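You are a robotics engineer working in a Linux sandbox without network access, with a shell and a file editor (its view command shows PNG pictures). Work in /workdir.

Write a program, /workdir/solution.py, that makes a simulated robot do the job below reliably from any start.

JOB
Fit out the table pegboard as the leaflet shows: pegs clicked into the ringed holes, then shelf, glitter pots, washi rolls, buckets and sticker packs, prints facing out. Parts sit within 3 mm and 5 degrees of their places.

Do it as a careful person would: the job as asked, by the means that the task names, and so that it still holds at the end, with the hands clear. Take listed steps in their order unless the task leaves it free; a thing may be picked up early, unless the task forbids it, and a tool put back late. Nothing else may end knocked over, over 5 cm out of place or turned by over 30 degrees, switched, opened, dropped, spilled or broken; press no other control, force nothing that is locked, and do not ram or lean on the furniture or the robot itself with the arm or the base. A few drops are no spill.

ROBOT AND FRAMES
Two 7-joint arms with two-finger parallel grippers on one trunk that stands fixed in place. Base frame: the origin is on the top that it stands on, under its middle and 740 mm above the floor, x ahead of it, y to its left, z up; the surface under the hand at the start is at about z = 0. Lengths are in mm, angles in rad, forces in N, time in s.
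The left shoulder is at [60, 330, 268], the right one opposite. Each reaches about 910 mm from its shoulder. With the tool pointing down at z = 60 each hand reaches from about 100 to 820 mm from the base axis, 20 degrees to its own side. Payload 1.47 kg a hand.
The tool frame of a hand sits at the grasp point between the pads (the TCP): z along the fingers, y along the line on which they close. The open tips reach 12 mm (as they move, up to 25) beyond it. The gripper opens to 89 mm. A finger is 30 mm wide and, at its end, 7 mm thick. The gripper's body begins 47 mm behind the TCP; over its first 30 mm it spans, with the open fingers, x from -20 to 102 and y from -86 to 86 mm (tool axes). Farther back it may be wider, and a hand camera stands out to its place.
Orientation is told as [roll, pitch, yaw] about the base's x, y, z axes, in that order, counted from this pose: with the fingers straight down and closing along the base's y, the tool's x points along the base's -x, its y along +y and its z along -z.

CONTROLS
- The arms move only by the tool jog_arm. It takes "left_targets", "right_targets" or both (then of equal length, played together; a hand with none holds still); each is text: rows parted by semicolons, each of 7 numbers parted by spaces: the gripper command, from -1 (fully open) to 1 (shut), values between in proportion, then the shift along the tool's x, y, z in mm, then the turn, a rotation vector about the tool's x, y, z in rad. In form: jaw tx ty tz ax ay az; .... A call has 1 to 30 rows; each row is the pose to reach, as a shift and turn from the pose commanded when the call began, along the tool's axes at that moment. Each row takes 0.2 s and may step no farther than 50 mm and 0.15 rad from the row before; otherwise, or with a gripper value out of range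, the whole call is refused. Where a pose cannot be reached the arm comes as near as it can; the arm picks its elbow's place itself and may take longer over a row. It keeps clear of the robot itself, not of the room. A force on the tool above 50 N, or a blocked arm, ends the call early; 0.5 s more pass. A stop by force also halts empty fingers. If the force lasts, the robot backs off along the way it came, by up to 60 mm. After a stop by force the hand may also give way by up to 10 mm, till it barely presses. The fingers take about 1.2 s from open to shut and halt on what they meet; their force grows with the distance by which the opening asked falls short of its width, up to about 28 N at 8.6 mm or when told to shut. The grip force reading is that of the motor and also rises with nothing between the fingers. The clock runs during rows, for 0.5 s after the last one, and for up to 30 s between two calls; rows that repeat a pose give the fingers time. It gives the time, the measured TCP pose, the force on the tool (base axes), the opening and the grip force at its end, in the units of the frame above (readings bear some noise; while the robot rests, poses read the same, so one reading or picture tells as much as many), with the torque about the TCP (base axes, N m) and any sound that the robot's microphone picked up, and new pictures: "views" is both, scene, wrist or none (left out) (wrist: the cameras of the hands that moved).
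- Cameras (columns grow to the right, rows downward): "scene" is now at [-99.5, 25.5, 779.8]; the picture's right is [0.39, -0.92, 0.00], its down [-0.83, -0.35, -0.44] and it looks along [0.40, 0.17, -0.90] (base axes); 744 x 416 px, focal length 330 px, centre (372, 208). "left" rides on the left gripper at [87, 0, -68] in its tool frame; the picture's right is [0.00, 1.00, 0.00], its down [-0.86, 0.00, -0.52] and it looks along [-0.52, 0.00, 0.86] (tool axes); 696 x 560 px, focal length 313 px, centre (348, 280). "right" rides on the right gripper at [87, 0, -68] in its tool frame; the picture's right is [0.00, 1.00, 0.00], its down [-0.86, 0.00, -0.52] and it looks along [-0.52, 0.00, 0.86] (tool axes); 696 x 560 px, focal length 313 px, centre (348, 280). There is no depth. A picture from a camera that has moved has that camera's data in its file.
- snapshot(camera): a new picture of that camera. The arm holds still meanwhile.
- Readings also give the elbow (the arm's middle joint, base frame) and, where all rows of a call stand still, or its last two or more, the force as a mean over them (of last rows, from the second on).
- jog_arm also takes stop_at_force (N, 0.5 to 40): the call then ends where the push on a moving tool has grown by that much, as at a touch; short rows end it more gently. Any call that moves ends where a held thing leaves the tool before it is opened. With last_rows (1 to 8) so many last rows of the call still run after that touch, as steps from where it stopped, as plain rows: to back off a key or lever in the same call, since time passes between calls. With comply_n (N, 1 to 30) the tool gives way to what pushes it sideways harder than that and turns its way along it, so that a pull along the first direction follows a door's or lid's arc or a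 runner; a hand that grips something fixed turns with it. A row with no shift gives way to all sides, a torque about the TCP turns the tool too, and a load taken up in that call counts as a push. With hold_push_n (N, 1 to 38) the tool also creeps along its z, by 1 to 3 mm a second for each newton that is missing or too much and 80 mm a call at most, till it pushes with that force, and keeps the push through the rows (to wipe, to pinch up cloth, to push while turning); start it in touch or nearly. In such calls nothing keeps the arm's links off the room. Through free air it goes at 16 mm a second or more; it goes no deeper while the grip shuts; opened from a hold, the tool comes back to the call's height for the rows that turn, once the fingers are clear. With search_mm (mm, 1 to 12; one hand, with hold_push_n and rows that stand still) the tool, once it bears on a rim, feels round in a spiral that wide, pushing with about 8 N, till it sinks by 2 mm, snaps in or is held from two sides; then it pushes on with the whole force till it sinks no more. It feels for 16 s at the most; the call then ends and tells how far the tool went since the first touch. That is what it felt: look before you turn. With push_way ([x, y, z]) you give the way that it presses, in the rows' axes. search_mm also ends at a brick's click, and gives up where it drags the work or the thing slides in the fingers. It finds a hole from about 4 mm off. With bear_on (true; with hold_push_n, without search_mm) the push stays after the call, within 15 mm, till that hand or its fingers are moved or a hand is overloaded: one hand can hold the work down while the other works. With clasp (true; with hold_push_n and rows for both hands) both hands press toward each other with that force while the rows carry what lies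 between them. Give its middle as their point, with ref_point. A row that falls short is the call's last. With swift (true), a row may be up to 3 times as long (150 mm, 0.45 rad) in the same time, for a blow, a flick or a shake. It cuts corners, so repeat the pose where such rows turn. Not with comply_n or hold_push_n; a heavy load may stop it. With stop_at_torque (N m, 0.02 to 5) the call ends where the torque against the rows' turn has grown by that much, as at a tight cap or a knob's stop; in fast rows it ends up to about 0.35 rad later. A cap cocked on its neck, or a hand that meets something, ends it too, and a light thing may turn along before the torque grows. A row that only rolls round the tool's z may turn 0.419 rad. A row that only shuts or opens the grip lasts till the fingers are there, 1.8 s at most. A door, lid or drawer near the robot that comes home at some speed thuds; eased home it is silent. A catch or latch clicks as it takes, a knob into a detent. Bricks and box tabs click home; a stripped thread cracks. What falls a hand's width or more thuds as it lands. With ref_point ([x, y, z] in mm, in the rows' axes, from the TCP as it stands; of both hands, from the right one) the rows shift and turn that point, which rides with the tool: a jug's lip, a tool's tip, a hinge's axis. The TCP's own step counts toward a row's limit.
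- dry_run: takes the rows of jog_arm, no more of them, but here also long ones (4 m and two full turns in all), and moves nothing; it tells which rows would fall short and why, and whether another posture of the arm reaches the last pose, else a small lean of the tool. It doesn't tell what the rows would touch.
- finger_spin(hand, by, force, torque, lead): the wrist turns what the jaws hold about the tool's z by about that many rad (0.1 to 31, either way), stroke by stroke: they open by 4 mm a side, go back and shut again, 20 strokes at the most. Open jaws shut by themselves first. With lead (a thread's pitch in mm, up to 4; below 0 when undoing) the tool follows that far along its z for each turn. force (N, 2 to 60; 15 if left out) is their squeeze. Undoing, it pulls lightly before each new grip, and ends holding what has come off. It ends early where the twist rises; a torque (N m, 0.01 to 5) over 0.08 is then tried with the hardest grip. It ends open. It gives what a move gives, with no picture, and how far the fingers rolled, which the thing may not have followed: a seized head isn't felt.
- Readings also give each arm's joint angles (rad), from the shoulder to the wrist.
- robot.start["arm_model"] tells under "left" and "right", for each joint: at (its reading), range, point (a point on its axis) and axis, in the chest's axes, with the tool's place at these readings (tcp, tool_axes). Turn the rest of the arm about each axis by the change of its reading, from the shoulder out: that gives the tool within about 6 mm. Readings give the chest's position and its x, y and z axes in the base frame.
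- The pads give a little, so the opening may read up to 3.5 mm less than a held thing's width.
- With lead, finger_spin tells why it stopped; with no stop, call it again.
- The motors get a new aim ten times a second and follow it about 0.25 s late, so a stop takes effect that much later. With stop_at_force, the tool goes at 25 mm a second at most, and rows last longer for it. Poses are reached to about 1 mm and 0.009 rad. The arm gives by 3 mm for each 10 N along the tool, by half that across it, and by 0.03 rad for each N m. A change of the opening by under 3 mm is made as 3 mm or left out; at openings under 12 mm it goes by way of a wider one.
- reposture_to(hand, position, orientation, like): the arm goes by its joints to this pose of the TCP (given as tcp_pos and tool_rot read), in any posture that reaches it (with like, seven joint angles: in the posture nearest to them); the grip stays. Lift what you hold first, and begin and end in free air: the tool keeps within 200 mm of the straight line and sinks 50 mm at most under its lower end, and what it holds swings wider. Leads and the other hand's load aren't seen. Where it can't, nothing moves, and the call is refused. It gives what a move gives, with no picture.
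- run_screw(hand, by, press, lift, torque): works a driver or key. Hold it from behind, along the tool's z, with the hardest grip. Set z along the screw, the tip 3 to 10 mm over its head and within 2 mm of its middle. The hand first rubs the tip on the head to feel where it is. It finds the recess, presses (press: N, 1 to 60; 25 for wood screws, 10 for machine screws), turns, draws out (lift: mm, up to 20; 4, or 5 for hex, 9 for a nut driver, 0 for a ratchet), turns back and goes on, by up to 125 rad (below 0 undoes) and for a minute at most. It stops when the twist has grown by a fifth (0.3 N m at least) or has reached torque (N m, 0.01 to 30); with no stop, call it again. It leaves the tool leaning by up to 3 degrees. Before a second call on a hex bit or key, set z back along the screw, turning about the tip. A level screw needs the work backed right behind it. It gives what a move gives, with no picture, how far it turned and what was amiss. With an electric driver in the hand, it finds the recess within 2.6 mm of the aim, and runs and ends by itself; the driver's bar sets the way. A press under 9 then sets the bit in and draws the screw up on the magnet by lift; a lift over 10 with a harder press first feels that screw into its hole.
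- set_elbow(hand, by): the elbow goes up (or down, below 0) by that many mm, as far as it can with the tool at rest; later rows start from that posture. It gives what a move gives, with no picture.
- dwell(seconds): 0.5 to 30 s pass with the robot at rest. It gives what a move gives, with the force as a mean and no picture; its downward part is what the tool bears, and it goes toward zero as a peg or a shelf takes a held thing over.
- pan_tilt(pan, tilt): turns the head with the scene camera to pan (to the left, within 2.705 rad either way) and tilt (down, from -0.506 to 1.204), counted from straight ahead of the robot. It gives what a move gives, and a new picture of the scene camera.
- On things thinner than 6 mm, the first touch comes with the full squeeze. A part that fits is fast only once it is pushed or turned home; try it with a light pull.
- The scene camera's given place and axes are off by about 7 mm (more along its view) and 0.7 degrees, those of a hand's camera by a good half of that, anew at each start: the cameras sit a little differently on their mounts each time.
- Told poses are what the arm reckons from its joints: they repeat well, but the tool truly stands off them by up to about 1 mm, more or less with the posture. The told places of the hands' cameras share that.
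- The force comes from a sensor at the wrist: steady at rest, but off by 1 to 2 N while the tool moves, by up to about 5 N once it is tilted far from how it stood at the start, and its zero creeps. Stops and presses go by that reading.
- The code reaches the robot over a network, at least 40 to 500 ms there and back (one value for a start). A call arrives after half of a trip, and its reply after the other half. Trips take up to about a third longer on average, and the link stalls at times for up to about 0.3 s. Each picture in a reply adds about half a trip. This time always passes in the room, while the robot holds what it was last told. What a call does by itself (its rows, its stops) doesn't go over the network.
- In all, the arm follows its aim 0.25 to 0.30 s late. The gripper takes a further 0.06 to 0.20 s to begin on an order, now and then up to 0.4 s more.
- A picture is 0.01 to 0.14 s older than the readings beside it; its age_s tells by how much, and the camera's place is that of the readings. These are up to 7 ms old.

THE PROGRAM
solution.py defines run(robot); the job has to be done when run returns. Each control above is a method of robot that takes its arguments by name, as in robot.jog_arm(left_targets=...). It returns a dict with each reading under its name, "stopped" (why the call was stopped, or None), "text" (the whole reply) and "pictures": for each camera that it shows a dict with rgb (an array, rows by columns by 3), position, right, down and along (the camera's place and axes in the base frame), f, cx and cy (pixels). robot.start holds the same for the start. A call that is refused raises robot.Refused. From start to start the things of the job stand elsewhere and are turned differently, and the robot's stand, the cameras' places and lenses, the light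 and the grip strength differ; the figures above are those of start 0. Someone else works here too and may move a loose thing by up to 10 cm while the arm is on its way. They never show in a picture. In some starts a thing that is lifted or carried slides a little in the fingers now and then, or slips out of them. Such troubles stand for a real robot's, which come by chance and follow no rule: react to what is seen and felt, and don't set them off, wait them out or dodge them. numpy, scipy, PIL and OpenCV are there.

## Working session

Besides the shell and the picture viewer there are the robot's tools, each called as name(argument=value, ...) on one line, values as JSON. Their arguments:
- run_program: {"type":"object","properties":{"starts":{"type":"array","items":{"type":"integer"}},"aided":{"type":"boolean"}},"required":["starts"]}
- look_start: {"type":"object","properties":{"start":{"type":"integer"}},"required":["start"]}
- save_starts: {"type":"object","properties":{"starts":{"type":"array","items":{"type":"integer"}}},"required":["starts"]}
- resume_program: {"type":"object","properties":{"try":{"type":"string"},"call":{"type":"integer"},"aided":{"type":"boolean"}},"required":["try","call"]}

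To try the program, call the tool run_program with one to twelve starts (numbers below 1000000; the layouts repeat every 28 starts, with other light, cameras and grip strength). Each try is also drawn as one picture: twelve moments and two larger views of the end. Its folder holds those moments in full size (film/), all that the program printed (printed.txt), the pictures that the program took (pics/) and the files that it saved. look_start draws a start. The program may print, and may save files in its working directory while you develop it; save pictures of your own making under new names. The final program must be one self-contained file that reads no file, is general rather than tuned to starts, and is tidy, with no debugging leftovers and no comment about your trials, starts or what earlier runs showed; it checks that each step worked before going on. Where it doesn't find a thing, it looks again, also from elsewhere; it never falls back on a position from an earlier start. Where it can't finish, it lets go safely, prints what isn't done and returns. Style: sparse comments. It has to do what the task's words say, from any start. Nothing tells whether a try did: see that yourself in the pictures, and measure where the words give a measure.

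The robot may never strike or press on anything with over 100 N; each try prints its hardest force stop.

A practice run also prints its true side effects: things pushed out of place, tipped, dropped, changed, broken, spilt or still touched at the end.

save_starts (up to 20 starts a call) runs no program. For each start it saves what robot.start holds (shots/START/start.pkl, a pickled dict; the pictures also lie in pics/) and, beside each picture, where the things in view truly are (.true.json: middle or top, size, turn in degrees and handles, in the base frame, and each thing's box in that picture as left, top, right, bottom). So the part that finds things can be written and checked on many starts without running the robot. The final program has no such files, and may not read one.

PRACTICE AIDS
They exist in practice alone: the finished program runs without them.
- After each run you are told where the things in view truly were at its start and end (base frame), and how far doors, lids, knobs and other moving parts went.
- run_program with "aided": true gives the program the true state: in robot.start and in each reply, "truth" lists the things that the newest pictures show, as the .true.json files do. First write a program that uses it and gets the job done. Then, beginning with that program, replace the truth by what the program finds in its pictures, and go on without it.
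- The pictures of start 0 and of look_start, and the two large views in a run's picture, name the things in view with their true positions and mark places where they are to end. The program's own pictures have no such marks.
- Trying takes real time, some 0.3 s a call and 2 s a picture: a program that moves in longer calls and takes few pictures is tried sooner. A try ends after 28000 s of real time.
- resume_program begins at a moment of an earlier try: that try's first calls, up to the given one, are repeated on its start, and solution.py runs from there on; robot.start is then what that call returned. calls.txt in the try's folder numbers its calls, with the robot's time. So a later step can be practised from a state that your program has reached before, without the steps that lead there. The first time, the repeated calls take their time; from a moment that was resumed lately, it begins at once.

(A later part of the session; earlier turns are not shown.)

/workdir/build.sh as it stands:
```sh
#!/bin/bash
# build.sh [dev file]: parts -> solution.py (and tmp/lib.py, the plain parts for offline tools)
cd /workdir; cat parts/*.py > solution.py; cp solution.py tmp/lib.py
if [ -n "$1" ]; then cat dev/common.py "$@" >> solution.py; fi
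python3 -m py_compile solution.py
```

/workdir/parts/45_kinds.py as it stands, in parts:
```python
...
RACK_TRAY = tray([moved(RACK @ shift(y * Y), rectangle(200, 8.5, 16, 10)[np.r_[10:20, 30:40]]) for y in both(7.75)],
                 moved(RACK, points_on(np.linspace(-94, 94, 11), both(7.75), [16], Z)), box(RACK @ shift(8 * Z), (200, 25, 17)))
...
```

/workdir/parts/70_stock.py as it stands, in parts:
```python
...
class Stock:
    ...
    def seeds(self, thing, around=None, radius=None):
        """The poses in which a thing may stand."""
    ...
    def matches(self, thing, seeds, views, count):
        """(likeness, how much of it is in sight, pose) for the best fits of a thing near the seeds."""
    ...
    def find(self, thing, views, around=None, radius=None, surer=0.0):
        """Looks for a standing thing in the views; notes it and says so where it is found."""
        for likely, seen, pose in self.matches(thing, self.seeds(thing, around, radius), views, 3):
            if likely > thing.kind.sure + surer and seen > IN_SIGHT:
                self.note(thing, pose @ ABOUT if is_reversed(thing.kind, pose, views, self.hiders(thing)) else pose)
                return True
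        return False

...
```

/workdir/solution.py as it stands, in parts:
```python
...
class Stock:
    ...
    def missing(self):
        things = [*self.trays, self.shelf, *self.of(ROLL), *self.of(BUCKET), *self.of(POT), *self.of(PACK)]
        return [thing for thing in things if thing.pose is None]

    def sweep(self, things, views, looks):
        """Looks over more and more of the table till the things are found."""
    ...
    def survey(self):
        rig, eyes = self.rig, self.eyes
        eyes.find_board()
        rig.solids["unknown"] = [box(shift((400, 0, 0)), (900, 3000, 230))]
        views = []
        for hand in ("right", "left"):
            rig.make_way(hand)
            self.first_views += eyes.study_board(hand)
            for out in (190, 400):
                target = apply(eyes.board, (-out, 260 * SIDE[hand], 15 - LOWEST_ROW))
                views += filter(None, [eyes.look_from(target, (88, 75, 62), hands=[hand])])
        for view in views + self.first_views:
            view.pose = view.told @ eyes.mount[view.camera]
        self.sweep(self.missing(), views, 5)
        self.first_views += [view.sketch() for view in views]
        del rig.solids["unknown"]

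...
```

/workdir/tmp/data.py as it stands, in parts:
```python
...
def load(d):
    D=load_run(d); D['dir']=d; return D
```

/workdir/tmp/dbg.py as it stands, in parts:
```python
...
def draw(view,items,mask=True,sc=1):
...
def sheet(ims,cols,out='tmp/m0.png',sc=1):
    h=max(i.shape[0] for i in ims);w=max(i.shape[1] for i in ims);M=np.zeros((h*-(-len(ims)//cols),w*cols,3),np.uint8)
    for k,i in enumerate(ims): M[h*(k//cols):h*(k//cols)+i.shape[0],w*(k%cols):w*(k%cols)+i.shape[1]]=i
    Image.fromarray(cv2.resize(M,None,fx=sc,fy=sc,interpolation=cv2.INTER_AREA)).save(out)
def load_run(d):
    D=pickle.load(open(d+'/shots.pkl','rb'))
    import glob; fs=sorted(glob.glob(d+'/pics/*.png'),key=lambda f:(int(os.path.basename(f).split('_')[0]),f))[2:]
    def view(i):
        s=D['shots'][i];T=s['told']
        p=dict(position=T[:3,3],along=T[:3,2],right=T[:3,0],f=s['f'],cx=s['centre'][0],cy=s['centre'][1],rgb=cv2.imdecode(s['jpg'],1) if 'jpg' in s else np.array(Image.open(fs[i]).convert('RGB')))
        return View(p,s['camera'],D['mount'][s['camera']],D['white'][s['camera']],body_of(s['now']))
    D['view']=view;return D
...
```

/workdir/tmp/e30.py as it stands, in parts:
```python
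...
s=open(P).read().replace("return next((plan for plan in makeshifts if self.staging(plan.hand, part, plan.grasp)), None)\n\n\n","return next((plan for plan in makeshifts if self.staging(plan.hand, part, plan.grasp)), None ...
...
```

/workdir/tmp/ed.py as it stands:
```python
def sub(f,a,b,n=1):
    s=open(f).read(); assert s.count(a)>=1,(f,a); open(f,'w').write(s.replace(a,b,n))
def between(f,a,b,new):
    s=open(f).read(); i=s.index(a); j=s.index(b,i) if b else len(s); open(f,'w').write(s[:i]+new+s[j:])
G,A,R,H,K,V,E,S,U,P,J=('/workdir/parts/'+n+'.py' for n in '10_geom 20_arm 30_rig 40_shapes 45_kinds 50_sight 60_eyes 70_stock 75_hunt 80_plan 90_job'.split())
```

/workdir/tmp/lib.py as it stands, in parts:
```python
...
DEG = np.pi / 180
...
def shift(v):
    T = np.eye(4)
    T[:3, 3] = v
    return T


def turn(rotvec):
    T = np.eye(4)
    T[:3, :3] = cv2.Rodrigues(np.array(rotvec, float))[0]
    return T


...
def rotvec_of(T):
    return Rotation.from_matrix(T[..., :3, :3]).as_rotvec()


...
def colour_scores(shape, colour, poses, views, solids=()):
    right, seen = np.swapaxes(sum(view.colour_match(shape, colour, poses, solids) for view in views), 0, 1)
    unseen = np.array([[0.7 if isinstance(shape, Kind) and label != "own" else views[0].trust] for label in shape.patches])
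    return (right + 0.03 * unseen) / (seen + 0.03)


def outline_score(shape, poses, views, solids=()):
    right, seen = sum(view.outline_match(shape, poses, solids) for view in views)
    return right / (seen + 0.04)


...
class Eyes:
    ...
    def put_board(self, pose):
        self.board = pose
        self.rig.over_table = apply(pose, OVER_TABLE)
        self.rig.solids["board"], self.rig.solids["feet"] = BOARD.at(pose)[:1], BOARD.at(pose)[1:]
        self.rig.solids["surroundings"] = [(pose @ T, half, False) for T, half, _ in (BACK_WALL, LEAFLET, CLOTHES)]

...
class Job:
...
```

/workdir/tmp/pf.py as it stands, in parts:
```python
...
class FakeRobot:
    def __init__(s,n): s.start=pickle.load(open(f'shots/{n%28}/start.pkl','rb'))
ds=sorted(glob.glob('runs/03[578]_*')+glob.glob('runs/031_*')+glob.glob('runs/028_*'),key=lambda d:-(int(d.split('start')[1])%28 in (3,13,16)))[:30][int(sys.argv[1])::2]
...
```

```bash
cd /workdir && sed -n 76,100p parts/45_kinds.py | cut -c1-250; cat > tmp/rv.py <<'E'
from dbg import *
class FakeRobot:
    def __init__(s,n): s.start=pickle.load(open(f'shots/{n%28}/start.pkl','rb'))
D=load_run('runs/038_start296'); job=Job(FakeRobot(296)); st=job.stock; job.eyes.put_board(D['board'])
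m=[m for m in D['shots'][4]['marks'] if m['what']=='find'][0]; vs=[D['view'](i) for i in m['views']]
for v,p in zip(vs,m['poses']): v.pose=p
st.find(st.peg_tray,vs); t=st.rack_tray
T=shift((348.2,-128.7,0))@turn(Z*0.01)
sheet([draw(v,[(RACK_TRAY,T)]) for v in vs[:2]],2)
print(colour_scores(RACK_TRAY,'wood',T[None],vs).T,outline_score(RACK_TRAY,T[None],vs))
for i in (None,11,12,13,14,15):
    if i: vs.append(D['view'](i))
    print(i,[(round(l,2),round(s,2),p[:2,3].round(),round(rotvec_of(p)[2]/DEG)) for l,s,p in st.matches(t,st.seeds(t),vs,3)])
E
export OMP_NUM_THREADS=1; timeout 100 python tmp/rv.py
```

```text
def tray(edges, wood, insert):
    border = [(x, y) for x in both(1) for y in both(0, 0.4, 0.8)] + [(x, y) for y in both(1) for x in both(0, 0.4, 0.8)]
    inner, outer = (columns([(*np.where(np.abs(p) == 1, TRAY_INSIDE + d, TRAY_INSIDE) * p, z) for p in border], Z) for d, z in ((-9, 6), (14, 0)))
    rims = [box(shift((x, 0, 6)), (5, 260, 13.5)) for x in both(137.5)] + [box(shift((0, y, 6)), (280, 5, 13.5)) for y in both(127.5)]
    return Shape([rectangle(*TRAY_INSIDE * 2, 12.5, 16), rectangle(279, 259, 12.5, 8), *edges], {"dim": inner, "light": outer, "wood": wood},
                 rims + [insert], rests=resting(0, yaws=48), spacing=16, sure=0.6)


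TRAY_FLOOR, BLOCK_TOP, TRAY_INSIDE = 6.0, 24.0, np.array([135.5, 125.5])
BLOCK, RACK = shift((60, 45, 0)), shift((95, 0, TRAY_FLOOR)) @ turn(Z * np.pi / 2)
SOCKETS = [BLOCK @ shift((x, y, 48.5)) for x in (-45, 0, 45) for y in (-45, 0, 45)]
ASKEW = [np.eye(4)] + [shift(-24.5 * Z) @ turn(way * tilt * DEG) @ shift(38 * Z) for way in ring_of(12) for tilt in (8, 16, 24)]
PEG_TRAY = tray([moved(BLOCK, rectangle(120, 120, BLOCK_TOP, 14))], moved(BLOCK, points_on(both(22, 55), both(22, 55), [BLOCK_TOP], Z)),
                box(BLOCK @ shift(15 * Z), (120, 120, 19)))
RACK_TRAY = tray([moved(RACK @ shift(y * Y), rectangle(200, 8.5, 16, 10)[np.r_[10:20, 30:40]]) for y in both(7.75)],
                 moved(RACK, points_on(np.linspace(-94, 94, 11), both(7.75), [16], Z)), box(RACK @ shift(8 * Z), (200, 25, 17)))

PEG = Kind(
    [rim(s * 42.3 * Z, 5.5, 14, s * Z) for s in (1, -1)],
    {"own": np.vstack([wall(h, 6, 6) for h in (-36, -18, 0, 18, 36)])},
    [drum(np.eye(4), 12, 85)], [tube(0 * Z, np.linspace(-38, 38, 12), 6)],
    grasps=[g for tilts, cost in (([25], 0), ([12, 35], 0.3), ([-15, -25], 1.0)) for g in grasps([22.5 * Z], tilts, 17, 12, 28, cost, [0])]
    + grasps([12 * Z], [-66], -1.5, 12, 28, 3, [0]) + grasps([12 * Z], [-78], 1.5, 12, 28, 3, [0]),
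    pinches=pinches([z * Z for z in both(0, 18, 35)], (4, 0.5), 12, 20, 0, [0], ON_SIDE)
[[0.84 0.82 0.67]] [0.49]
None [(np.float64(0.6), np.float64(1.94), array([ 348., -127.]), -1), (np.float64(0.52), np.float64(1.93), array([ 347., -136.]), 3), (np.float64(0.49), np.float64(1.93), array([ 341., -129.]), 0)]
11 [(np.float64(0.6), np.float64(1.94), array([ 348., -127.]), -1), (np.float64(0.52), np.float64(1.93), array([ 347., -136.]), 3), (np.float64(0.49), np.float64(1.93), array([ 341., -129.]), 0)]
12 [(np.float64(0.64), np.float64(2.09), array([ 348., -130.]), 1), (np.float64(0.43), np.float64(2.06), array([ 346., -141.]), 6), (np.float64(0.43), np.float64(2.07), array([ 348., -122.]), 9)]
13 [(np.float64(0.64), np.float64(2.09), array([ 348., -130.]), 1), (np.float64(0.43), np.float64(2.06), array([ 346., -141.]), 6), (np.float64(0.43), np.float64(2.07), array([ 348., -122.]), 9)]
14 [(np.float64(0.66), np.float64(2.43), array([ 348., -130.]), 1), (np.float64(0.47), np.float64(2.46), array([ 351., -121.]), 7), (np.float64(0.47), np.float64(2.39), array([ 348., -141.]), 4)]
15 [(np.float64(0.66), np.float64(2.43), array([ 348., -130.]), 1), (np.float64(0.47), np.float64(2.46), array([ 351., -121.]), 7), (np.float64(0.47), np.float64(2.39), array([ 348., -141.]), 4)]
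```

View /workdir/tmp/m0.png

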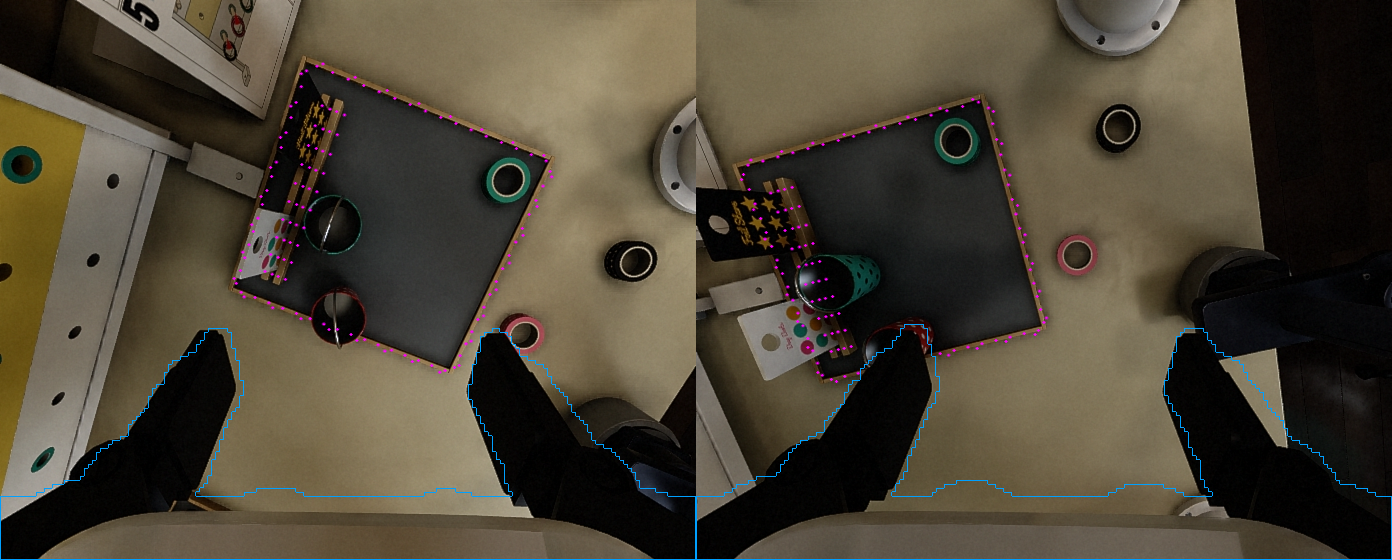

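```bash
cd /workdir && cat > tmp/e.py <<'E'
from ed import *
sub(S,'''        self.sweep(self.missing(), views, 5)
''','''        self.sweep(self.trays, views, 4)
        for tray in self.trays:
            if tray.pose is None:
                self.find(tray, views, surer=-0.06)
        self.sweep(self.missing(), views, 5)
''')
E
cd tmp && python e.py && cd .. && ./build.sh dev/j.py && export OMP_NUM_THREADS=1 && cat tmp/mock.py | head -30; timeout 100 python tmp/mock.py 4 'peg 8,star pack' 2>&1 | tail -12; ./build.sh; cp solution.py tmp/sol_v3.py; diff tmp/sol_v2.py solution.py; wc -l solution.py
```

```text
import sys,os,pickle,time; sys.path.insert(0,'tmp'); sys.path.insert(0,'.')
n=int(sys.argv[1]); kinds=sys.argv[2].split(',')
import sv
rig0,eyes0,S0=sv.world(n); st=pickle.load(open(f'shots/{n}/start.pkl','rb'))
os.chdir('tmp/mock'); exec(open('../../solution.py').read())
class Robot:
    class Refused(Exception): pass
    def __init__(s):
        s.q={h:np.array(st[h+'_joint angles']) for h in HANDS}; s.w=dict.fromkeys(HANDS,89.); s.t=0; s.start={**st,**s.read()}
        s.cam={h:eyes0.told[h] for h in HANDS}; s.start['pictures']={**st['pictures'],**{h:s.pic(h) for h in HANDS}}
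    def read(s,text=''):
        r=dict(time=s.t,stopped=None,text=text)
        for h in HANDS:
            T=links(h,s.q[h])[3]; r.update({h+'_tcp_pos':T[:3,3].round(1).tolist(),h+'_tool_rot':Rotation.from_matrix(T[:3,:3]@LEVEL_TOOL).as_euler('xyz').tolist(),h+'_joint angles':s.q[h].round(3).tolist(),h+'_opening':s.w[h],h+'_contact_force':[0,0,0]})
        return r
    def pic(s,h):
        T=links(h,s.q[h])[3]@s.cam[h]; return {**st['pictures'][h],'position':T[:3,3],'right':T[:3,0],'along':T[:3,2]}
    def jog_arm(s,**a):
        for h in HANDS:
            if h+'_targets' in a:
                rows=np.array([r.split() for r in a[h+'_targets'].split(';')],float); T=links(h,s.q[h])[3]
                assert len(rows)<=30; d=np.diff(np.vstack([0*rows[:1],rows]),axis=0); assert norm(d[:,1:4],axis=1).max()<50
                if 'search_mm' in a: rows[:,1:4]+=16*np.array(a['push_way'])
                s.q[h]=follow(h,s.q[h][None],line([T]+[T@nudge(r[1:]) for r in rows],15,.05))[0][0,-1]; s.w[h]=(1-rows[-1,0])*44.5; s.t+=.2*len(rows)+.7
        return s.read('heard: snap' if 'hold_push_n' in a and np.random.rand()<float(os.environ.get('PC',.6)) else '')
    def reposture_to(s,hand,position,orientation,like): s.q[hand]=np.array(like); s.t+=3; return s.read()
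    def dwell(s,seconds): s.t+=seconds; return s.read()
    def snapshot(s,camera): return dict(pictures={camera:s.pic(camera)},text='')
def survey(S):
    S.eyes.put_board(eyes0.board)
Not done: shelf (what it rests on is not in place).
Not done: gold pot (what it rests on is not in place).
Not done: pink pot (what it rests on is not in place).
Not done: blue pot (what it rests on is not in place).
Not done: black roll (what it rests on is not in place).
Not done: pink roll (what it rests on is not in place).
Not done: teal roll (what it rests on is not in place).
Not done: teal bucket (what it rests on is not in place).
Not done: red bucket (what it rests on is not in place).
Not done: dot pack (what it rests on is not in place).
779c779
< UPRIGHT, ON_SIDE, OVER = np.eye(4), turn(Y * np.pi / 2), turn(X * np.pi)
---
> UPRIGHT, ON_SIDE, OVER, ABOUT = np.eye(4), turn(Y * np.pi / 2), turn(X * np.pi), turn(Z * np.pi)
941a942
> PACK_PRINT = points_on(range(-22, 23, 4), [0], range(-36, 9, 4), Y)[:, :3]
969a971
>     "shaded": (30, 10, 0.25, 0.4, 0.3, 0.6),
1100a1103,1105
>             if name == "own" and colour == "white":
>                 steep = poses[:, 2, :3] @ rows[:, 3:].T < 0.3
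>                 match = np.maximum(match, 0.6 * steep * sample(self.tint("shaded"), uv))
1215a1221,1231
> def is_reversed(kind, pose, views, solids):
>     """Whether the views show a pack's print on the side taken for its back: the print is gaudy, the back plain."""
>     points, evidence = apply(pose, PACK_PRINT), 0.0
>     for view in views if kind is PACK else ():
>         slant, seen = unit(points.mean(0) - view.pose[:3, 3]) @ pose[:3, 1], view.sees(points) & ~view.covered(points, solids)
>         if abs(slant) > 0.3 and seen.mean() > 0.6:
>             gaudy = sample(view.tint("vivid"), view.pixels(apply(inv(view.pose), points[seen]))).mean()
>             evidence += slant * min(10 * gaudy - 1, 1)
>     return evidence < -0.2
> 
> 
1535a1552,1554
>     def hangs_reversed(self, part):
>         return part.kind is PACK and gap(part.pose, self.goal(part))[1] > np.pi / 2
> 
1586c1605,1607
<             leans = [turn(Z * yaw) @ turn(-X * 7 * DEG) @ shift(47.5 * Z) for yaw in (0, np.pi)]
---
>             lost = thing.pose is None and thing.last_seen is not None
>             stances = itertools.product((7, 0, -7), (47.5, 55)) if lost else ((7, 47.5), (0, 47.5))
>             leans = [T @ turn(-X * lean * DEG) @ shift(height * Z) for lean, height in stances for T in spins(2)]
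1591c1612,1616
<         if thing not in self.trays and len(points):
---
>         if thing in self.trays:
>             for other in self.trays:
>                 if other is not thing and other.pose is not None:
>                     points = points[norm(points - other.pose[:3, 3], axis=1) > 130]
>         elif len(points):
1615c1640
<                 self.note(thing, pose)
---
>                 self.note(thing, pose @ ABOUT if is_reversed(thing.kind, pose, views, self.hiders(thing)) else pose)
1653a1679,1682
>         self.sweep(self.trays, views, 4)
>         for tray in self.trays:
>             if tray.pose is None:
>                 self.find(tray, views, surer=-0.06)
1657a1687,1698
>     def in_rack(self, part):
>         """Whether a pack that was last seen by the rack stands in it; it is told best from the front."""
>         if part.kind is not PACK or part.last_seen is None or self.rack_tray.pose is None:
>             return False
>         middle = apply(self.rack_tray.pose @ RACK, 45 * Z)
>         if norm((part.last_seen - middle)[:2]) > 150:
>             return False
>         views = list(filter(None, (self.eyes.look_from(middle, (38, 52), 280, (a, a - 15, a + 15)) for a in (155, 205))))
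>         self.review(views, True)
>         part.fallen = False
>         return self.find(part, views, surer=0.1)
> 
1665c1706
<         elif thing.searches < 3:
---
>         elif thing.searches < 3 and not self.in_rack(thing):
1972,1974c2013,2017
<         tools = part.pose @ part.kind.lean @ part.kind.twins @ grasp.pose
<         raised = shift(self.stock.eyes.board[:3, :3] @ part.kind.entry[-1])
<         return np.array([[back(T, APPROACH), T, raised @ T, *place[-3:]] for T, place in zip(tools, places)])
---
>         take_off = self.stock.hangs_reversed(part)
>         tools = (part.pose @ ABOUT if take_off else part.pose) @ part.kind.lean @ part.kind.twins @ grasp.pose
>         off, raised = (shift(self.stock.eyes.board[:3, :3] @ part.kind.entry[n]) for n in (0, -1))
>         ends = (off @ tools)[:, None] if take_off else places[:, -3:]
>         return np.array([[back(T, APPROACH), T, raised @ T, *end] for T, end in zip(tools, ends)])
2164a2208,2214
> def unwedging(part):
>     """The turn that sets upright a pack that leans back in its slot; else it may jam there and take the tray along."""
>     up, foot = part.pose[:3, 2], shift(apply(part.pose, -40 * Z))
>     leans = part.kind is PACK and up[2] > 0.95 and up[0] > 0
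>     return foot @ turn(np.cross(up, Z) * leans) @ inv(foot)
> 
> 
2293a2344,2346
>         if is_reversed(part.kind, pose, views, hiders):
>             self.keep(hand, part, grasp._replace(pose=inv(pose @ ABOUT) @ tool))
>             raise Trouble("its print is on the other side")
2321c2374
<         stock, goal = self.stock, self.stock.goal(part)
---
>         stock, goal, hiders = self.stock, self.stock.goal(part), self.stock.hiders(part)
2323c2376,2378
<         likely, pose = relocate(part.kind, part.colour, part.pose, views, spread, self.eyes.board, stock.hiders(part))
---
>         likely, pose = relocate(part.kind, part.colour, part.pose, views, spread, self.eyes.board, hiders)
>         if is_reversed(part.kind, pose, views, hiders):
>             likely, pose = relocate(part.kind, part.colour, pose @ ABOUT, views, spread, self.eyes.board, hiders)
2327c2382
<         if part.kind is POT and relocate(POT, part.colour, goal @ ON_SIDE, views, TIPPED, solids=stock.hiders(part), count=2500)[0] > likely + 0.04:
---
>         if part.kind is POT and relocate(POT, part.colour, goal @ ON_SIDE, views, TIPPED, solids=hiders, count=2500)[0] > likely + 0.04:
2350a2406
>         righting, snag = unwedging(part), 4 if part.fallen else BUMP
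2353d2408
<         snag = 4 if part.fallen else BUMP
2355c2410
<         if rig.jog(hand, [blend(at, lifted, 0.3)], step=4, stop_at_force=snag):
---
>         if rig.jog(hand, righting @ [rig.tool(hand), blend(at, lifted, 0.3)], step=4, stop_at_force=snag):
2360c2415
<         if rig.jog(hand, [lifted], step=15):
---
>         if rig.jog(hand, [righting @ lifted], step=15):
2483,2484c2538,2539
<         """Looks closely at a part on the board, and sets it right where it is off."""
<         hand, grasp = plan.hand, plan.grasp
---
>         """Looks closely at a part on the board, and sets it right where it is off; a pack that shows its back is taken off."""
>         hand, grasp, take_off = plan.hand, plan.grasp, self.stock.hangs_reversed(part)
2489c2544
<         if not part.done:
---
>         if not part.done and take_off == self.stock.hangs_reversed(part):
2494,2496c2549,2552
<             self.keep(hand, part, grasp)
<             self.feel(hand, [raised])
<             self.put_on(self.examine() @ self.planner.place_paths(part, self.hold.grasp)[plan.move.index][-3:])
---
>             self.keep(hand, part, grasp._replace(pose=ABOUT @ grasp.pose) if take_off else grasp)
>             self.feel(hand, path[2:] if take_off else [raised])
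>             if not take_off:
>                 self.put_on(self.examine() @ self.planner.place_paths(part, self.hold.grasp)[plan.move.index][-3:])
2684 solution.py
```

run_program(starts=[300,301,302,303,304,305,306,307,308,309])

```text
start 300: the program ran to its end; ended at 1766 s after 752 calls; force stops 0; side effects: none; picture: runs/039_start300/film.png
truly, at the start (base frame, mm): pot shelf middle [201.0, 172.0, 15.0], turned -45.0 degrees; gold glitter pot middle [440.0, 42.0, 28.0], turned 84.0 degrees; pink glitter pot middle [322.0, 37.0, 28.0], turned 159.0 degrees; blue glitter pot middle [339.0, 83.0, 28.0], turned -11.0 degrees; black dotted washi roll middle [208.0, -455.0, 14.0], turned 73.0 degrees; pink dotted washi roll middle [127.0, -455.0, 8.0], turned 116.0 degrees; teal dotted washi roll middle [223.0, -351.0, 14.0], turned -70.0 degrees; teal mini bucket middle [344.0, -452.0, 54.0], turned -82.0 degrees; red mini bucket middle [330.0, -307.0, 54.0], turned 71.0 degrees; star sticker pack middle [395.0, -489.0, 53.0], turned -107.0 degrees; dot sticker pack middle [427.0, -384.0, 53.0], turned -107.0 degrees; beech peg middle [364.0, 216.0, 49.0], turned 84.0 degrees; beech peg middle [359.0, 171.0, 49.0], turned 84.0 degrees; beech peg middle [354.0, 127.0, 49.0], turned 84.0 degrees; beech peg middle [408.0, 211.0, 49.0], turned 84.0 degrees; beech peg middle [403.0, 166.0, 49.0], turned 84.0 degrees
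truly, at the end (base frame, mm): pot shelf middle [543.0, -29.0, 248.0], turned 89.0 degrees; gold glitter pot middle [544.0, 30.0, 272.0], turned 113.0 degrees; pink glitter pot middle [542.0, -29.0, 272.0], turned -96.0 degrees; blue glitter pot middle [542.0, -89.0, 272.0], turned -81.0 degrees; black dotted washi roll middle [543.0, 39.0, 91.0], turned 90.0 degrees; pink dotted washi roll middle [543.0, -30.0, 91.0], turned -89.0 degrees; teal dotted washi roll middle [542.0, -100.0, 91.0], turned -90.0 degrees; teal mini bucket middle [531.0, -240.0, 130.0], turned -91.0 degrees; red mini bucket middle [530.0, -381.0, 130.0], turned 91.0 degrees; star sticker pack middle [544.0, -240.0, 275.0], turned -90.0 degrees; dot sticker pack middle [545.0, -379.0, 275.0], turned -90.0 degrees; beech peg middle [551.0, -100.0, 100.0], turned 91.0 degrees; beech peg middle [551.0, -30.0, 100.0], turned 69.0 degrees; beech peg middle [551.0, 40.0, 100.0], turned 91.0 degrees; beech peg middle [551.0, -380.0, 169.0], turned -89.0 degrees; beech peg middle [551.0, -240.0, 169.0], turned -88.0 degrees

start 301: the program ran to its end; ended at 2064 s after 809 calls; force stops 0; side effects: none; picture: runs/039_start301/film.png
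truly, at the start (base frame, mm): pot shelf middle [237.0, 340.0, 18.0], turned 69.0 degrees; gold glitter pot middle [406.0, 163.0, 28.0], turned 123.0 degrees; pink glitter pot middle [330.0, 376.0, 28.0], turned 170.0 degrees; blue glitter pot middle [308.0, 327.0, 28.0], turned -68.0 degrees; black dotted washi roll middle [278.0, -145.0, 14.0], turned 9.0 degrees; pink dotted washi roll middle [66.0, -133.0, 8.0], turned 81.0 degrees; teal dotted washi roll middle [248.0, -221.0, 14.0], turned 24.0 degrees; teal mini bucket middle [362.0, -324.0, 54.0], turned 45.0 degrees; red mini bucket middle [357.0, -192.0, 54.0], turned 141.0 degrees; star sticker pack middle [445.0, -295.0, 53.0], turned -90.0 degrees; dot sticker pack middle [445.0, -185.0, 53.0], turned -90.0 degrees; beech peg middle [366.0, 368.0, 49.0], turned 72.0 degrees; beech peg middle [353.0, 325.0, 49.0], turned 72.0 degrees; beech peg middle [339.0, 282.0, 49.0], turned 72.0 degrees; beech peg middle [409.0, 354.0, 49.0], turned 72.0 degrees; beech peg middle [395.0, 311.0, 49.0], turned 72.0 degrees
truly, at the end (base frame, mm): pot shelf middle [544.0, 171.0, 248.0], turned -90.0 degrees; gold glitter pot middle [543.0, 230.0, 272.0], turned 142.0 degrees; pink glitter pot middle [544.0, 170.0, 272.0], turned 8.0 degrees; blue glitter pot middle [544.0, 110.0, 272.0], turned 126.0 degrees; black dotted washi roll middle [544.0, 240.0, 91.0], turned -87.0 degrees; pink dotted washi roll middle [544.0, 169.0, 90.0], turned 87.0 degrees; teal dotted washi roll middle [542.0, 99.0, 91.0], turned 88.0 degrees; teal mini bucket middle [532.0, -41.0, 130.0], turned 89.0 degrees; red mini bucket middle [530.0, -181.0, 131.0], turned -91.0 degrees; star sticker pack middle [546.0, -41.0, 275.0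], turned -91.0 degrees; dot sticker pack middle [546.0, -180.0, 274.0], turned -90.0 degrees; beech peg middle [551.0, 100.0, 100.0], turned 90.0 degrees; beech peg middle [551.0, 170.0, 100.0], turned 91.0 degrees; beech peg middle [551.0, 240.0, 100.0], turned 91.0 degrees; beech peg middle [550.0, 240.0, 239.0], turned -88.0 degrees; beech peg middle [551.0, -180.0, 170.0], turned -88.0 degrees

start 302: the program ran to its end; ended at 2087 s after 911 calls; force stops 0; side effects: none; picture: runs/039_start302/film.png
truly, at the start (base frame, mm): pot shelf middle [93.0, 565.0, 15.0], turned 56.0 degrees; gold glitter pot middle [383.0, 575.0, 28.0], turned 105.0 degrees; pink glitter pot middle [268.0, 526.0, 28.0], turned -130.0 degrees; blue glitter pot middle [328.0, 589.0, 28.0], turned 6.0 degrees; black dotted washi roll middle [61.0, 210.0, 8.0], turned -166.0 degrees; pink dotted washi roll middle [208.0, 193.0, 14.0], turned 90.0 degrees; teal dotted washi roll middle [108.0, 11.0, 8.0], turned -5.0 degrees; teal mini bucket middle [328.0, 65.0, 54.0], turned 28.0 degrees; red mini bucket middle [292.0, 147.0, 54.0], turned -179.0 degrees; star sticker pack middle [396.0, 61.0, 53.0], turned -90.0 degrees; dot sticker pack middle [396.0, 171.0, 53.0], turned -90.0 degrees; beech peg middle [248.0, 710.0, 49.0], turned 105.0 degrees; beech peg middle [260.0, 667.0, 49.0], turned 105.0 degrees; beech peg middle [271.0, 623.0, 49.0], turned 105.0 degrees; beech peg middle [292.0, 722.0, 49.0], turned 105.0 degrees; beech peg middle [303.0, 678.0, 49.0], turned 105.0 degrees
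truly, at the end (base frame, mm): pot shelf middle [493.0, 520.0, 248.0], turned 90.0 degrees; gold glitter pot middle [493.0, 580.0, 273.0], turned 119.0 degrees; pink glitter pot middle [492.0, 521.0, 273.0], turned -28.0 degrees; blue glitter pot middle [492.0, 460.0, 273.0], turned 55.0 degrees; black dotted washi roll middle [492.0, 591.0, 90.0], turned -89.0 degrees; pink dotted washi roll middle [492.0, 521.0, 91.0], turned 91.0 degrees; teal dotted washi roll middle [493.0, 451.0, 91.0], turned 93.0 degrees; teal mini bucket middle [480.0, 309.0, 131.0], turned -90.0 degrees; red mini bucket middle [481.0, 170.0, 131.0], turned 91.0 degrees; star sticker pack middle [496.0, 311.0, 274.0], turned -90.0 degrees; dot sticker pack middle [496.0, 170.0, 274.0], turned -89.0 degrees; beech peg middle [501.0, 450.0, 100.0], turned -90.0 degrees; beech peg middle [501.0, 520.0, 100.0], turned 91.0 degrees; beech peg middle [501.0, 590.0, 100.0], turned 90.0 degrees; beech peg middle [500.0, 590.0, 239.0], turned -84.0 degrees; beech peg middle [501.0, 170.0, 170.0], turned -90.0 degrees

start 303: the program ran to its end; ended at 1942 s after 901 calls; force stops 0; side effects: none; picture: runs/039_start303/film.png
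truly, at the start (base frame, mm): pot shelf middle [175.0, 558.0, 15.0], turned 37.0 degrees; gold glitter pot middle [311.0, 670.0, 28.0], turned 136.0 degrees; pink glitter pot middle [330.0, 473.0, 28.0], turned 175.0 degrees; blue glitter pot middle [386.0, 511.0, 28.0], turned -170.0 degrees; black dotted washi roll middle [133.0, 85.0, 8.0], turned -173.0 degrees; pink dotted washi roll middle [134.0, 193.0, 8.0], turned -143.0 degrees; teal dotted washi roll middle [272.0, -19.0, 14.0], turned 117.0 degrees; teal mini bucket middle [395.0, 53.0, 54.0], turned 71.0 degrees; red mini bucket middle [358.0, 171.0, 54.0], turned 70.0 degrees; star sticker pack middle [449.0, 16.0, 53.0], turned -91.0 degrees; dot sticker pack middle [451.0, 126.0, 53.0], turned -91.0 degrees; beech peg middle [352.0, 659.0, 49.0], turned 87.0 degrees; beech peg middle [350.0, 615.0, 49.0], turned 87.0 degrees; beech peg middle [348.0, 570.0, 49.0], turned 87.0 degrees; beech peg middle [397.0, 657.0, 49.0], turned 87.0 degrees; beech peg middle [395.0, 612.0, 49.0], turned 87.0 degrees
truly, at the end (base frame, mm): pot shelf middle [544.0, 470.0, 248.0], turned -90.0 degrees; gold glitter pot middle [543.0, 529.0, 273.0], turned -179.0 degrees; pink glitter pot middle [543.0, 470.0, 273.0], turned -62.0 degrees; blue glitter pot middle [543.0, 410.0, 273.0], turned -95.0 degrees; black dotted washi roll middle [542.0, 540.0, 91.0], turned -90.0 degrees; pink dotted washi roll middle [543.0, 470.0, 91.0], turned -90.0 degrees; teal dotted washi roll middle [543.0, 400.0, 91.0], turned 91.0 degrees; teal mini bucket middle [530.0, 261.0, 131.0], turned 89.0 degrees; red mini bucket middle [532.0, 120.0, 131.0], turned 89.0 degrees; star sticker pack middle [546.0, 260.0, 274.0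], turned -90.0 degrees; dot sticker pack middle [545.0, 121.0, 274.0], turned -90.0 degrees; beech peg middle [551.0, 400.0, 100.0], turned -90.0 degrees; beech peg middle [551.0, 470.0, 100.0], turned 90.0 degrees; beech peg middle [551.0, 540.0, 100.0], turned -91.0 degrees; beech peg middle [551.0, 540.0, 239.0], turned 93.0 degrees; beech peg middle [551.0, 120.0, 169.0], turned 90.0 degrees

start 304: the program ran to its end; ended at 2355 s after 933 calls; force stops 0; side effects: none; picture: runs/039_start304/film.png
truly, at the start (base frame, mm): pot shelf middle [106.0, 686.0, 15.0], turned 128.0 degrees; gold glitter pot middle [371.0, 513.0, 28.0], turned 132.0 degrees; pink glitter pot middle [260.0, 573.0, 28.0], turned -137.0 degrees; blue glitter pot middle [300.0, 517.0, 28.0], turned 74.0 degrees; black dotted washi roll middle [99.0, 215.0, 8.0], turned -133.0 degrees; pink dotted washi roll middle [219.0, 137.0, 14.0], turned -168.0 degrees; teal dotted washi roll middle [25.0, 131.0, 8.0], turned -87.0 degrees; teal mini bucket middle [279.0, 20.0, 54.0], turned -160.0 degrees; red mini bucket middle [291.0, 212.0, 54.0], turned 109.0 degrees; star sticker pack middle [395.0, 55.0, 53.0], turned -90.0 degrees; dot sticker pack middle [395.0, 165.0, 53.0], turned -90.0 degrees; beech peg middle [284.0, 718.0, 49.0], turned 87.0 degrees; beech peg middle [282.0, 673.0, 49.0], turned 87.0 degrees; beech peg middle [279.0, 628.0, 49.0], turned 87.0 degrees; beech peg middle [329.0, 715.0, 49.0], turned 87.0 degrees; beech peg middle [327.0, 670.0, 49.0], turned 87.0 degrees
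truly, at the end (base frame, mm): pot shelf middle [494.0, 521.0, 248.0], turned 91.0 degrees; gold glitter pot middle [493.0, 580.0, 273.0], turned -153.0 degrees; pink glitter pot middle [494.0, 520.0, 273.0], turned -60.0 degrees; blue glitter pot middle [494.0, 461.0, 273.0], turned 166.0 degrees; black dotted washi roll middle [493.0, 590.0, 90.0], turned -89.0 degrees; pink dotted washi roll middle [493.0, 521.0, 91.0], turned -87.0 degrees; teal dotted washi roll middle [492.0, 450.0, 91.0], turned -89.0 degrees; teal mini bucket middle [480.0, 310.0, 130.0], turned 90.0 degrees; red mini bucket middle [483.0, 171.0, 130.0], turned 89.0 degrees; star sticker pack middle [496.0, 311.0, 274.0], turned -90.0 degrees; dot sticker pack middle [495.0, 171.0, 274.0], turned -91.0 degrees; beech peg middle [501.0, 450.0, 100.0], turned -90.0 degrees; beech peg middle [501.0, 520.0, 100.0], turned -90.0 degrees; beech peg middle [501.0, 590.0, 100.0], turned 90.0 degrees; beech peg middle [500.0, 590.0, 239.0], turned -84.0 degrees; beech peg middle [501.0, 170.0, 169.0], turned -85.0 degrees

start 305: the program ran to its end; ended at 2007 s after 861 calls; force stops 0; side effects: none; picture: runs/039_start305/film.png
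truly, at the start (base frame, mm): pot shelf middle [187.0, 509.0, 16.0], turned 137.0 degrees; gold glitter pot middle [408.0, 330.0, 28.0], turned 88.0 degrees; pink glitter pot middle [278.0, 347.0, 28.0], turned -80.0 degrees; blue glitter pot middle [349.0, 332.0, 28.0], turned 88.0 degrees; black dotted washi roll middle [92.0, -44.0, 8.0], turned 146.0 degrees; pink dotted washi roll middle [197.0, -43.0, 14.0], turned 179.0 degrees; teal dotted washi roll middle [218.0, -209.0, 14.0], turned -35.0 degrees; teal mini bucket middle [292.0, -195.0, 54.0], turned -90.0 degrees; red mini bucket middle [305.0, -65.0, 54.0], turned -81.0 degrees; star sticker pack middle [395.0, -195.0, 53.0], turned -90.0 degrees; dot sticker pack middle [395.0, -85.0, 53.0], turned -90.0 degrees; beech peg middle [320.0, 499.0, 49.0], turned 87.0 degrees; beech peg middle [318.0, 454.0, 49.0], turned 87.0 degrees; beech peg middle [316.0, 409.0, 49.0], turned 87.0 degrees; beech peg middle [365.0, 497.0, 49.0], turned 87.0 degrees; beech peg middle [363.0, 452.0, 49.0], turned 87.0 degrees
truly, at the end (base frame, mm): pot shelf middle [493.0, 270.0, 248.0], turned -90.0 degrees; gold glitter pot middle [493.0, 330.0, 273.0], turned 136.0 degrees; pink glitter pot middle [493.0, 269.0, 272.0], turned 56.0 degrees; blue glitter pot middle [493.0, 209.0, 272.0], turned -138.0 degrees; black dotted washi roll middle [492.0, 339.0, 90.0], turned 91.0 degrees; pink dotted washi roll middle [492.0, 270.0, 90.0], turned 90.0 degrees; teal dotted washi roll middle [493.0, 200.0, 91.0], turned 92.0 degrees; teal mini bucket middle [482.0, 59.0, 130.0], turned -92.0 degrees; red mini bucket middle [481.0, -81.0, 130.0], turned -90.0 degrees; star sticker pack middle [495.0, 61.0, 274.0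], turned -90.0 degrees; dot sticker pack middle [495.0, -79.0, 275.0], turned -90.0 degrees; beech peg middle [501.0, 200.0, 100.0], turned -89.0 degrees; beech peg middle [501.0, 270.0, 100.0], turned -90.0 degrees; beech peg middle [501.0, 341.0, 100.0], turned 89.0 degrees; beech peg middle [500.0, 340.0, 239.0], turned 97.0 degrees; beech peg middle [501.0, -80.0, 169.0], turned 91.0 degrees

start 306: the program ran to its end; ended at 1935 s after 816 calls; force stops 0; side effects: none; picture: runs/039_start306/film.png
truly, at the start (base frame, mm): pot shelf middle [211.0, 182.0, 15.0], turned -165.0 degrees; gold glitter pot middle [406.0, 197.0, 28.0], turned -5.0 degrees; pink glitter pot middle [320.0, 339.0, 28.0], turned 177.0 degrees; blue glitter pot middle [346.0, 206.0, 28.0], turned 30.0 degrees; black dotted washi roll middle [74.0, -182.0, 8.0], turned -140.0 degrees; pink dotted washi roll middle [263.0, -162.0, 14.0], turned 90.0 degrees; teal dotted washi roll middle [177.0, -130.0, 8.0], turned -103.0 degrees; teal mini bucket middle [368.0, -268.0, 54.0], turned 83.0 degrees; red mini bucket middle [348.0, -184.0, 54.0], turned -90.0 degrees; star sticker pack middle [451.0, -293.0, 53.0], turned -90.0 degrees; dot sticker pack middle [450.0, -183.0, 53.0], turned -90.0 degrees; beech peg middle [354.0, 382.0, 49.0], turned 90.0 degrees; beech peg middle [354.0, 337.0, 49.0], turned 90.0 degrees; beech peg middle [353.0, 292.0, 49.0], turned 90.0 degrees; beech peg middle [399.0, 381.0, 49.0], turned 90.0 degrees; beech peg middle [399.0, 336.0, 49.0], turned 90.0 degrees
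truly, at the end (base frame, mm): pot shelf middle [544.0, 171.0, 248.0], turned 90.0 degrees; gold glitter pot middle [543.0, 230.0, 273.0], turned 10.0 degrees; pink glitter pot middle [544.0, 171.0, 273.0], turned 11.0 degrees; blue glitter pot middle [543.0, 110.0, 273.0], turned -86.0 degrees; black dotted washi roll middle [543.0, 239.0, 91.0], turned 90.0 degrees; pink dotted washi roll middle [544.0, 170.0, 91.0], turned -90.0 degrees; teal dotted washi roll middle [541.0, 101.0, 91.0], turned 89.0 degrees; teal mini bucket middle [531.0, -40.0, 130.0], turned 89.0 degrees; red mini bucket middle [532.0, -181.0, 131.0], turned -90.0 degrees; star sticker pack middle [546.0, -41.0, 275.0], turned -90.0 degrees; dot sticker pack middle [546.0, -179.0, 275.0], turned -90.0 degrees; beech peg middle [551.0, 100.0, 100.0], turned 91.0 degrees; beech peg middle [551.0, 170.0, 100.0], turned -130.0 degrees; beech peg middle [551.0, 240.0, 100.0], turned 90.0 degrees; beech peg middle [550.0, 240.0, 239.0], turned -170.0 degrees; beech peg middle [551.0, -180.0, 169.0], turned 90.0 degrees

start 307: the program ran to its end; ended at 2072 s after 849 calls; force stops 0; side effects: none; picture: runs/039_start307/film.png
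truly, at the start (base frame, mm): pot shelf middle [263.0, 167.0, 18.0], turned -80.0 degrees; gold glitter pot middle [468.0, 127.0, 28.0], turned 100.0 degrees; pink glitter pot middle [324.0, 159.0, 28.0], turned -158.0 degrees; blue glitter pot middle [421.0, 136.0, 28.0], turned -74.0 degrees; black dotted washi roll middle [126.0, -249.0, 8.0], turned -160.0 degrees; pink dotted washi roll middle [275.0, -252.0, 14.0], turned 10.0 degrees; teal dotted washi roll middle [232.0, -365.0, 14.0], turned 46.0 degrees; teal mini bucket middle [326.0, -361.0, 54.0], turned -165.0 degrees; red mini bucket middle [342.0, -285.0, 54.0], turned -90.0 degrees; star sticker pack middle [445.0, -395.0, 53.0], turned -90.0 degrees; dot sticker pack middle [445.0, -285.0, 53.0], turned -90.0 degrees; beech peg middle [345.0, 273.0, 49.0], turned 100.0 degrees; beech peg middle [353.0, 229.0, 49.0], turned 100.0 degrees; beech peg middle [361.0, 184.0, 49.0], turned 100.0 degrees; beech peg middle [389.0, 281.0, 49.0], turned 100.0 degrees; beech peg middle [397.0, 237.0, 49.0], turned 100.0 degrees
truly, at the end (base frame, mm): pot shelf middle [543.0, 72.0, 248.0], turned -91.0 degrees; gold glitter pot middle [544.0, 132.0, 272.0], turned 88.0 degrees; pink glitter pot middle [542.0, 71.0, 272.0], turned 158.0 degrees; blue glitter pot middle [542.0, 11.0, 272.0], turned -32.0 degrees; black dotted washi roll middle [544.0, 140.0, 90.0], turned 87.0 degrees; pink dotted washi roll middle [543.0, 72.0, 90.0], turned -88.0 degrees; teal dotted washi roll middle [543.0, 1.0, 91.0], turned 88.0 degrees; teal mini bucket middle [531.0, -139.0, 130.0], turned 90.0 degrees; red mini bucket middle [532.0, -279.0, 130.0], turned -90.0 degrees; star sticker pack middle [544.0, -141.0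, 275.0], turned -90.0 degrees; dot sticker pack middle [545.0, -279.0, 274.0], turned -89.0 degrees; beech peg middle [551.0, 1.0, 100.0], turned -91.0 degrees; beech peg middle [551.0, 70.0, 100.0], turned -89.0 degrees; beech peg middle [551.0, 141.0, 100.0], turned 87.0 degrees; beech peg middle [550.0, 140.0, 239.0], turned -94.0 degrees; beech peg middle [551.0, -280.0, 169.0], turned 90.0 degrees

start 308: the program ran to its end; ended at 1676 s after 744 calls; force stops 0; side effects: none; picture: runs/039_start308/film.png
truly, at the start (base frame, mm): pot shelf middle [266.0, 529.0, 15.0], turned -96.0 degrees; gold glitter pot middle [402.0, 341.0, 28.0], turned -8.0 degrees; pink glitter pot middle [329.0, 371.0, 28.0], turned 72.0 degrees; blue glitter pot middle [390.0, 299.0, 28.0], turned -10.0 degrees; black dotted washi roll middle [64.0, -211.0, 8.0], turned 40.0 degrees; pink dotted washi roll middle [248.0, -98.0, 14.0], turned 157.0 degrees; teal dotted washi roll middle [140.0, -7.0, 8.0], turned 154.0 degrees; teal mini bucket middle [349.0, -174.0, 54.0], turned 39.0 degrees; red mini bucket middle [370.0, -44.0, 54.0], turned 90.0 degrees; star sticker pack middle [445.0, -195.0, 53.0], turned -90.0 degrees; dot sticker pack middle [445.0, -85.0, 53.0], turned -90.0 degrees; beech peg middle [377.0, 497.0, 49.0], turned 82.0 degrees; beech peg middle [371.0, 453.0, 49.0], turned 82.0 degrees; beech peg middle [365.0, 408.0, 49.0], turned 82.0 degrees; beech peg middle [421.0, 491.0, 49.0], turned 82.0 degrees; beech peg middle [415.0, 447.0, 49.0], turned 82.0 degrees
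truly, at the end (base frame, mm): pot shelf middle [542.0, 270.0, 248.0], turned -91.0 degrees; gold glitter pot middle [542.0, 330.0, 272.0], turned 84.0 degrees; pink glitter pot middle [542.0, 270.0, 272.0], turned -115.0 degrees; blue glitter pot middle [541.0, 209.0, 272.0], turned -114.0 degrees; black dotted washi roll middle [542.0, 341.0, 90.0], turned -91.0 degrees; pink dotted washi roll middle [543.0, 270.0, 91.0], turned 90.0 degrees; teal dotted washi roll middle [543.0, 201.0, 91.0], turned 90.0 degrees; teal mini bucket middle [532.0, 60.0, 130.0], turned 90.0 degrees; red mini bucket middle [531.0, -81.0, 130.0], turned 91.0 degrees; star sticker pack middle [546.0, 60.0, 274.0], turned -90.0 degrees; dot sticker pack middle [545.0, -79.0, 275.0], turned -90.0 degrees; beech peg middle [551.0, 200.0, 100.0], turned -91.0 degrees; beech peg middle [551.0, 270.0, 100.0], turned -89.0 degrees; beech peg middle [551.0, 340.0, 100.0], turned -90.0 degrees; beech peg middle [551.0, -80.0, 169.0], turned -94.0 degrees; beech peg middle [551.0, 60.0, 169.0], turned 97.0 degrees

start 309: the program ran to its end; ended at 1720 s after 812 calls; force stops 0; side effects: none; picture: runs/039_start309/film.png
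truly, at the start (base frame, mm): pot shelf middle [217.0, 476.0, 15.0], turned -168.0 degrees; gold glitter pot middle [500.0, 265.0, 22.0], turned -165.0 degrees; pink glitter pot middle [335.0, 325.0, 28.0], turned 90.0 degrees; blue glitter pot middle [443.0, 350.0, 28.0], turned -141.0 degrees; black dotted washi roll middle [181.0, -233.0, 8.0], turned 152.0 degrees; pink dotted washi roll middle [109.0, -118.0, 8.0], turned 42.0 degrees; teal dotted washi roll middle [265.0, -127.0, 14.0], turned 24.0 degrees; teal mini bucket middle [326.0, -236.0, 54.0], turned -68.0 degrees; red mini bucket middle [358.0, -91.0, 54.0], turned -54.0 degrees; star sticker pack middle [445.0, -195.0, 53.0], turned -90.0 degrees; dot sticker pack middle [445.0, -85.0, 53.0], turned -90.0 degrees; beech peg middle [360.0, 490.0, 49.0], turned 90.0 degrees; beech peg middle [360.0, 445.0, 49.0], turned 90.0 degrees; beech peg middle [360.0, 400.0, 49.0], turned 90.0 degrees; beech peg middle [405.0, 490.0, 49.0], turned 90.0 degrees; beech peg middle [405.0, 445.0, 49.0], turned 90.0 degrees
truly, at the end (base frame, mm): pot shelf middle [543.0, 270.0, 248.0], turned 90.0 degrees; gold glitter pot middle [542.0, 330.0, 272.0], turned 169.0 degrees; pink glitter pot middle [543.0, 270.0, 272.0], turned -25.0 degrees; blue glitter pot middle [543.0, 211.0, 272.0], turned 112.0 degrees; black dotted washi roll middle [543.0, 340.0, 91.0], turned 89.0 degrees; pink dotted washi roll middle [542.0, 272.0, 91.0], turned -89.0 degrees; teal dotted washi roll middle [544.0, 199.0, 91.0], turned 4.0 degrees; teal mini bucket middle [531.0, 59.0, 130.0], turned 89.0 degrees; red mini bucket middle [532.0, -80.0, 130.0], turned -90.0 degrees; star sticker pack middle [546.0, 59.0, 274.0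], turned -90.0 degrees; dot sticker pack middle [545.0, -79.0, 275.0], turned -91.0 degrees; beech peg middle [551.0, 200.0, 100.0], turned -144.0 degrees; beech peg middle [551.0, 271.0, 100.0], turned -91.0 degrees; beech peg middle [551.0, 340.0, 100.0], turned 91.0 degrees; beech peg middle [551.0, -80.0, 169.0], turned 91.0 degrees; beech peg middle [550.0, 60.0, 169.0], turned 89.0 degrees
```

```bash
cd /workdir && cat tmp/ends.py | head -30; cat runs/039_start30*/printed.txt; OMP_NUM_THREADS=1 timeout 100 python tmp/ends.py 039 300,301,302,303,304 && cp tmp/m0.png tmp/m1.png && OMP_NUM_THREADS=1 timeout 100 python tmp/ends.py 039 305,306,307,308,309; cmp solution.py runs/039_start300/solution.py && echo same
```

```text
import sys,glob,cv2,numpy as np,json
run=sys.argv[1]; starts=sys.argv[2].split(',') if len(sys.argv)>2 else None
tiles=[]
for d in sorted(glob.glob(f'runs/{run}_start*')):
    s=d.split('start')[1]
    if starts and s not in starts: continue
    fs=sorted(glob.glob(d+'/pics/*.png')+glob.glob(d+'/pics/*.jpg'),key=lambda f:int(f.split('/')[-1].split('_')[0]))
    for f in (fs[-4],fs[-1]):
        im=cv2.imread(f); j=json.load(open(f.rsplit('.',1)[0]+'.json'))
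        c=j.get('camera',j)
        r,dn=np.array(c['right']),np.array(c['down'])
        ang=np.degrees(np.arctan2(-r[2],-dn[2]))
        M=cv2.getRotationMatrix2D((348,215),-ang,1.15); M[:,2]+=(210-348,160-215)
        im=cv2.warpAffine(im,M,(420,320))
        cv2.putText(im,s,(4,18),0,0.6,(0,0,255),2); tiles.append(im)
while len(tiles)%4: tiles.append(tiles[0]*0)
cv2.imwrite('tmp/m0.png',np.vstack([np.hstack(tiles[i:i+4]) for i in range(0,len(tiles),4)]))
same
```

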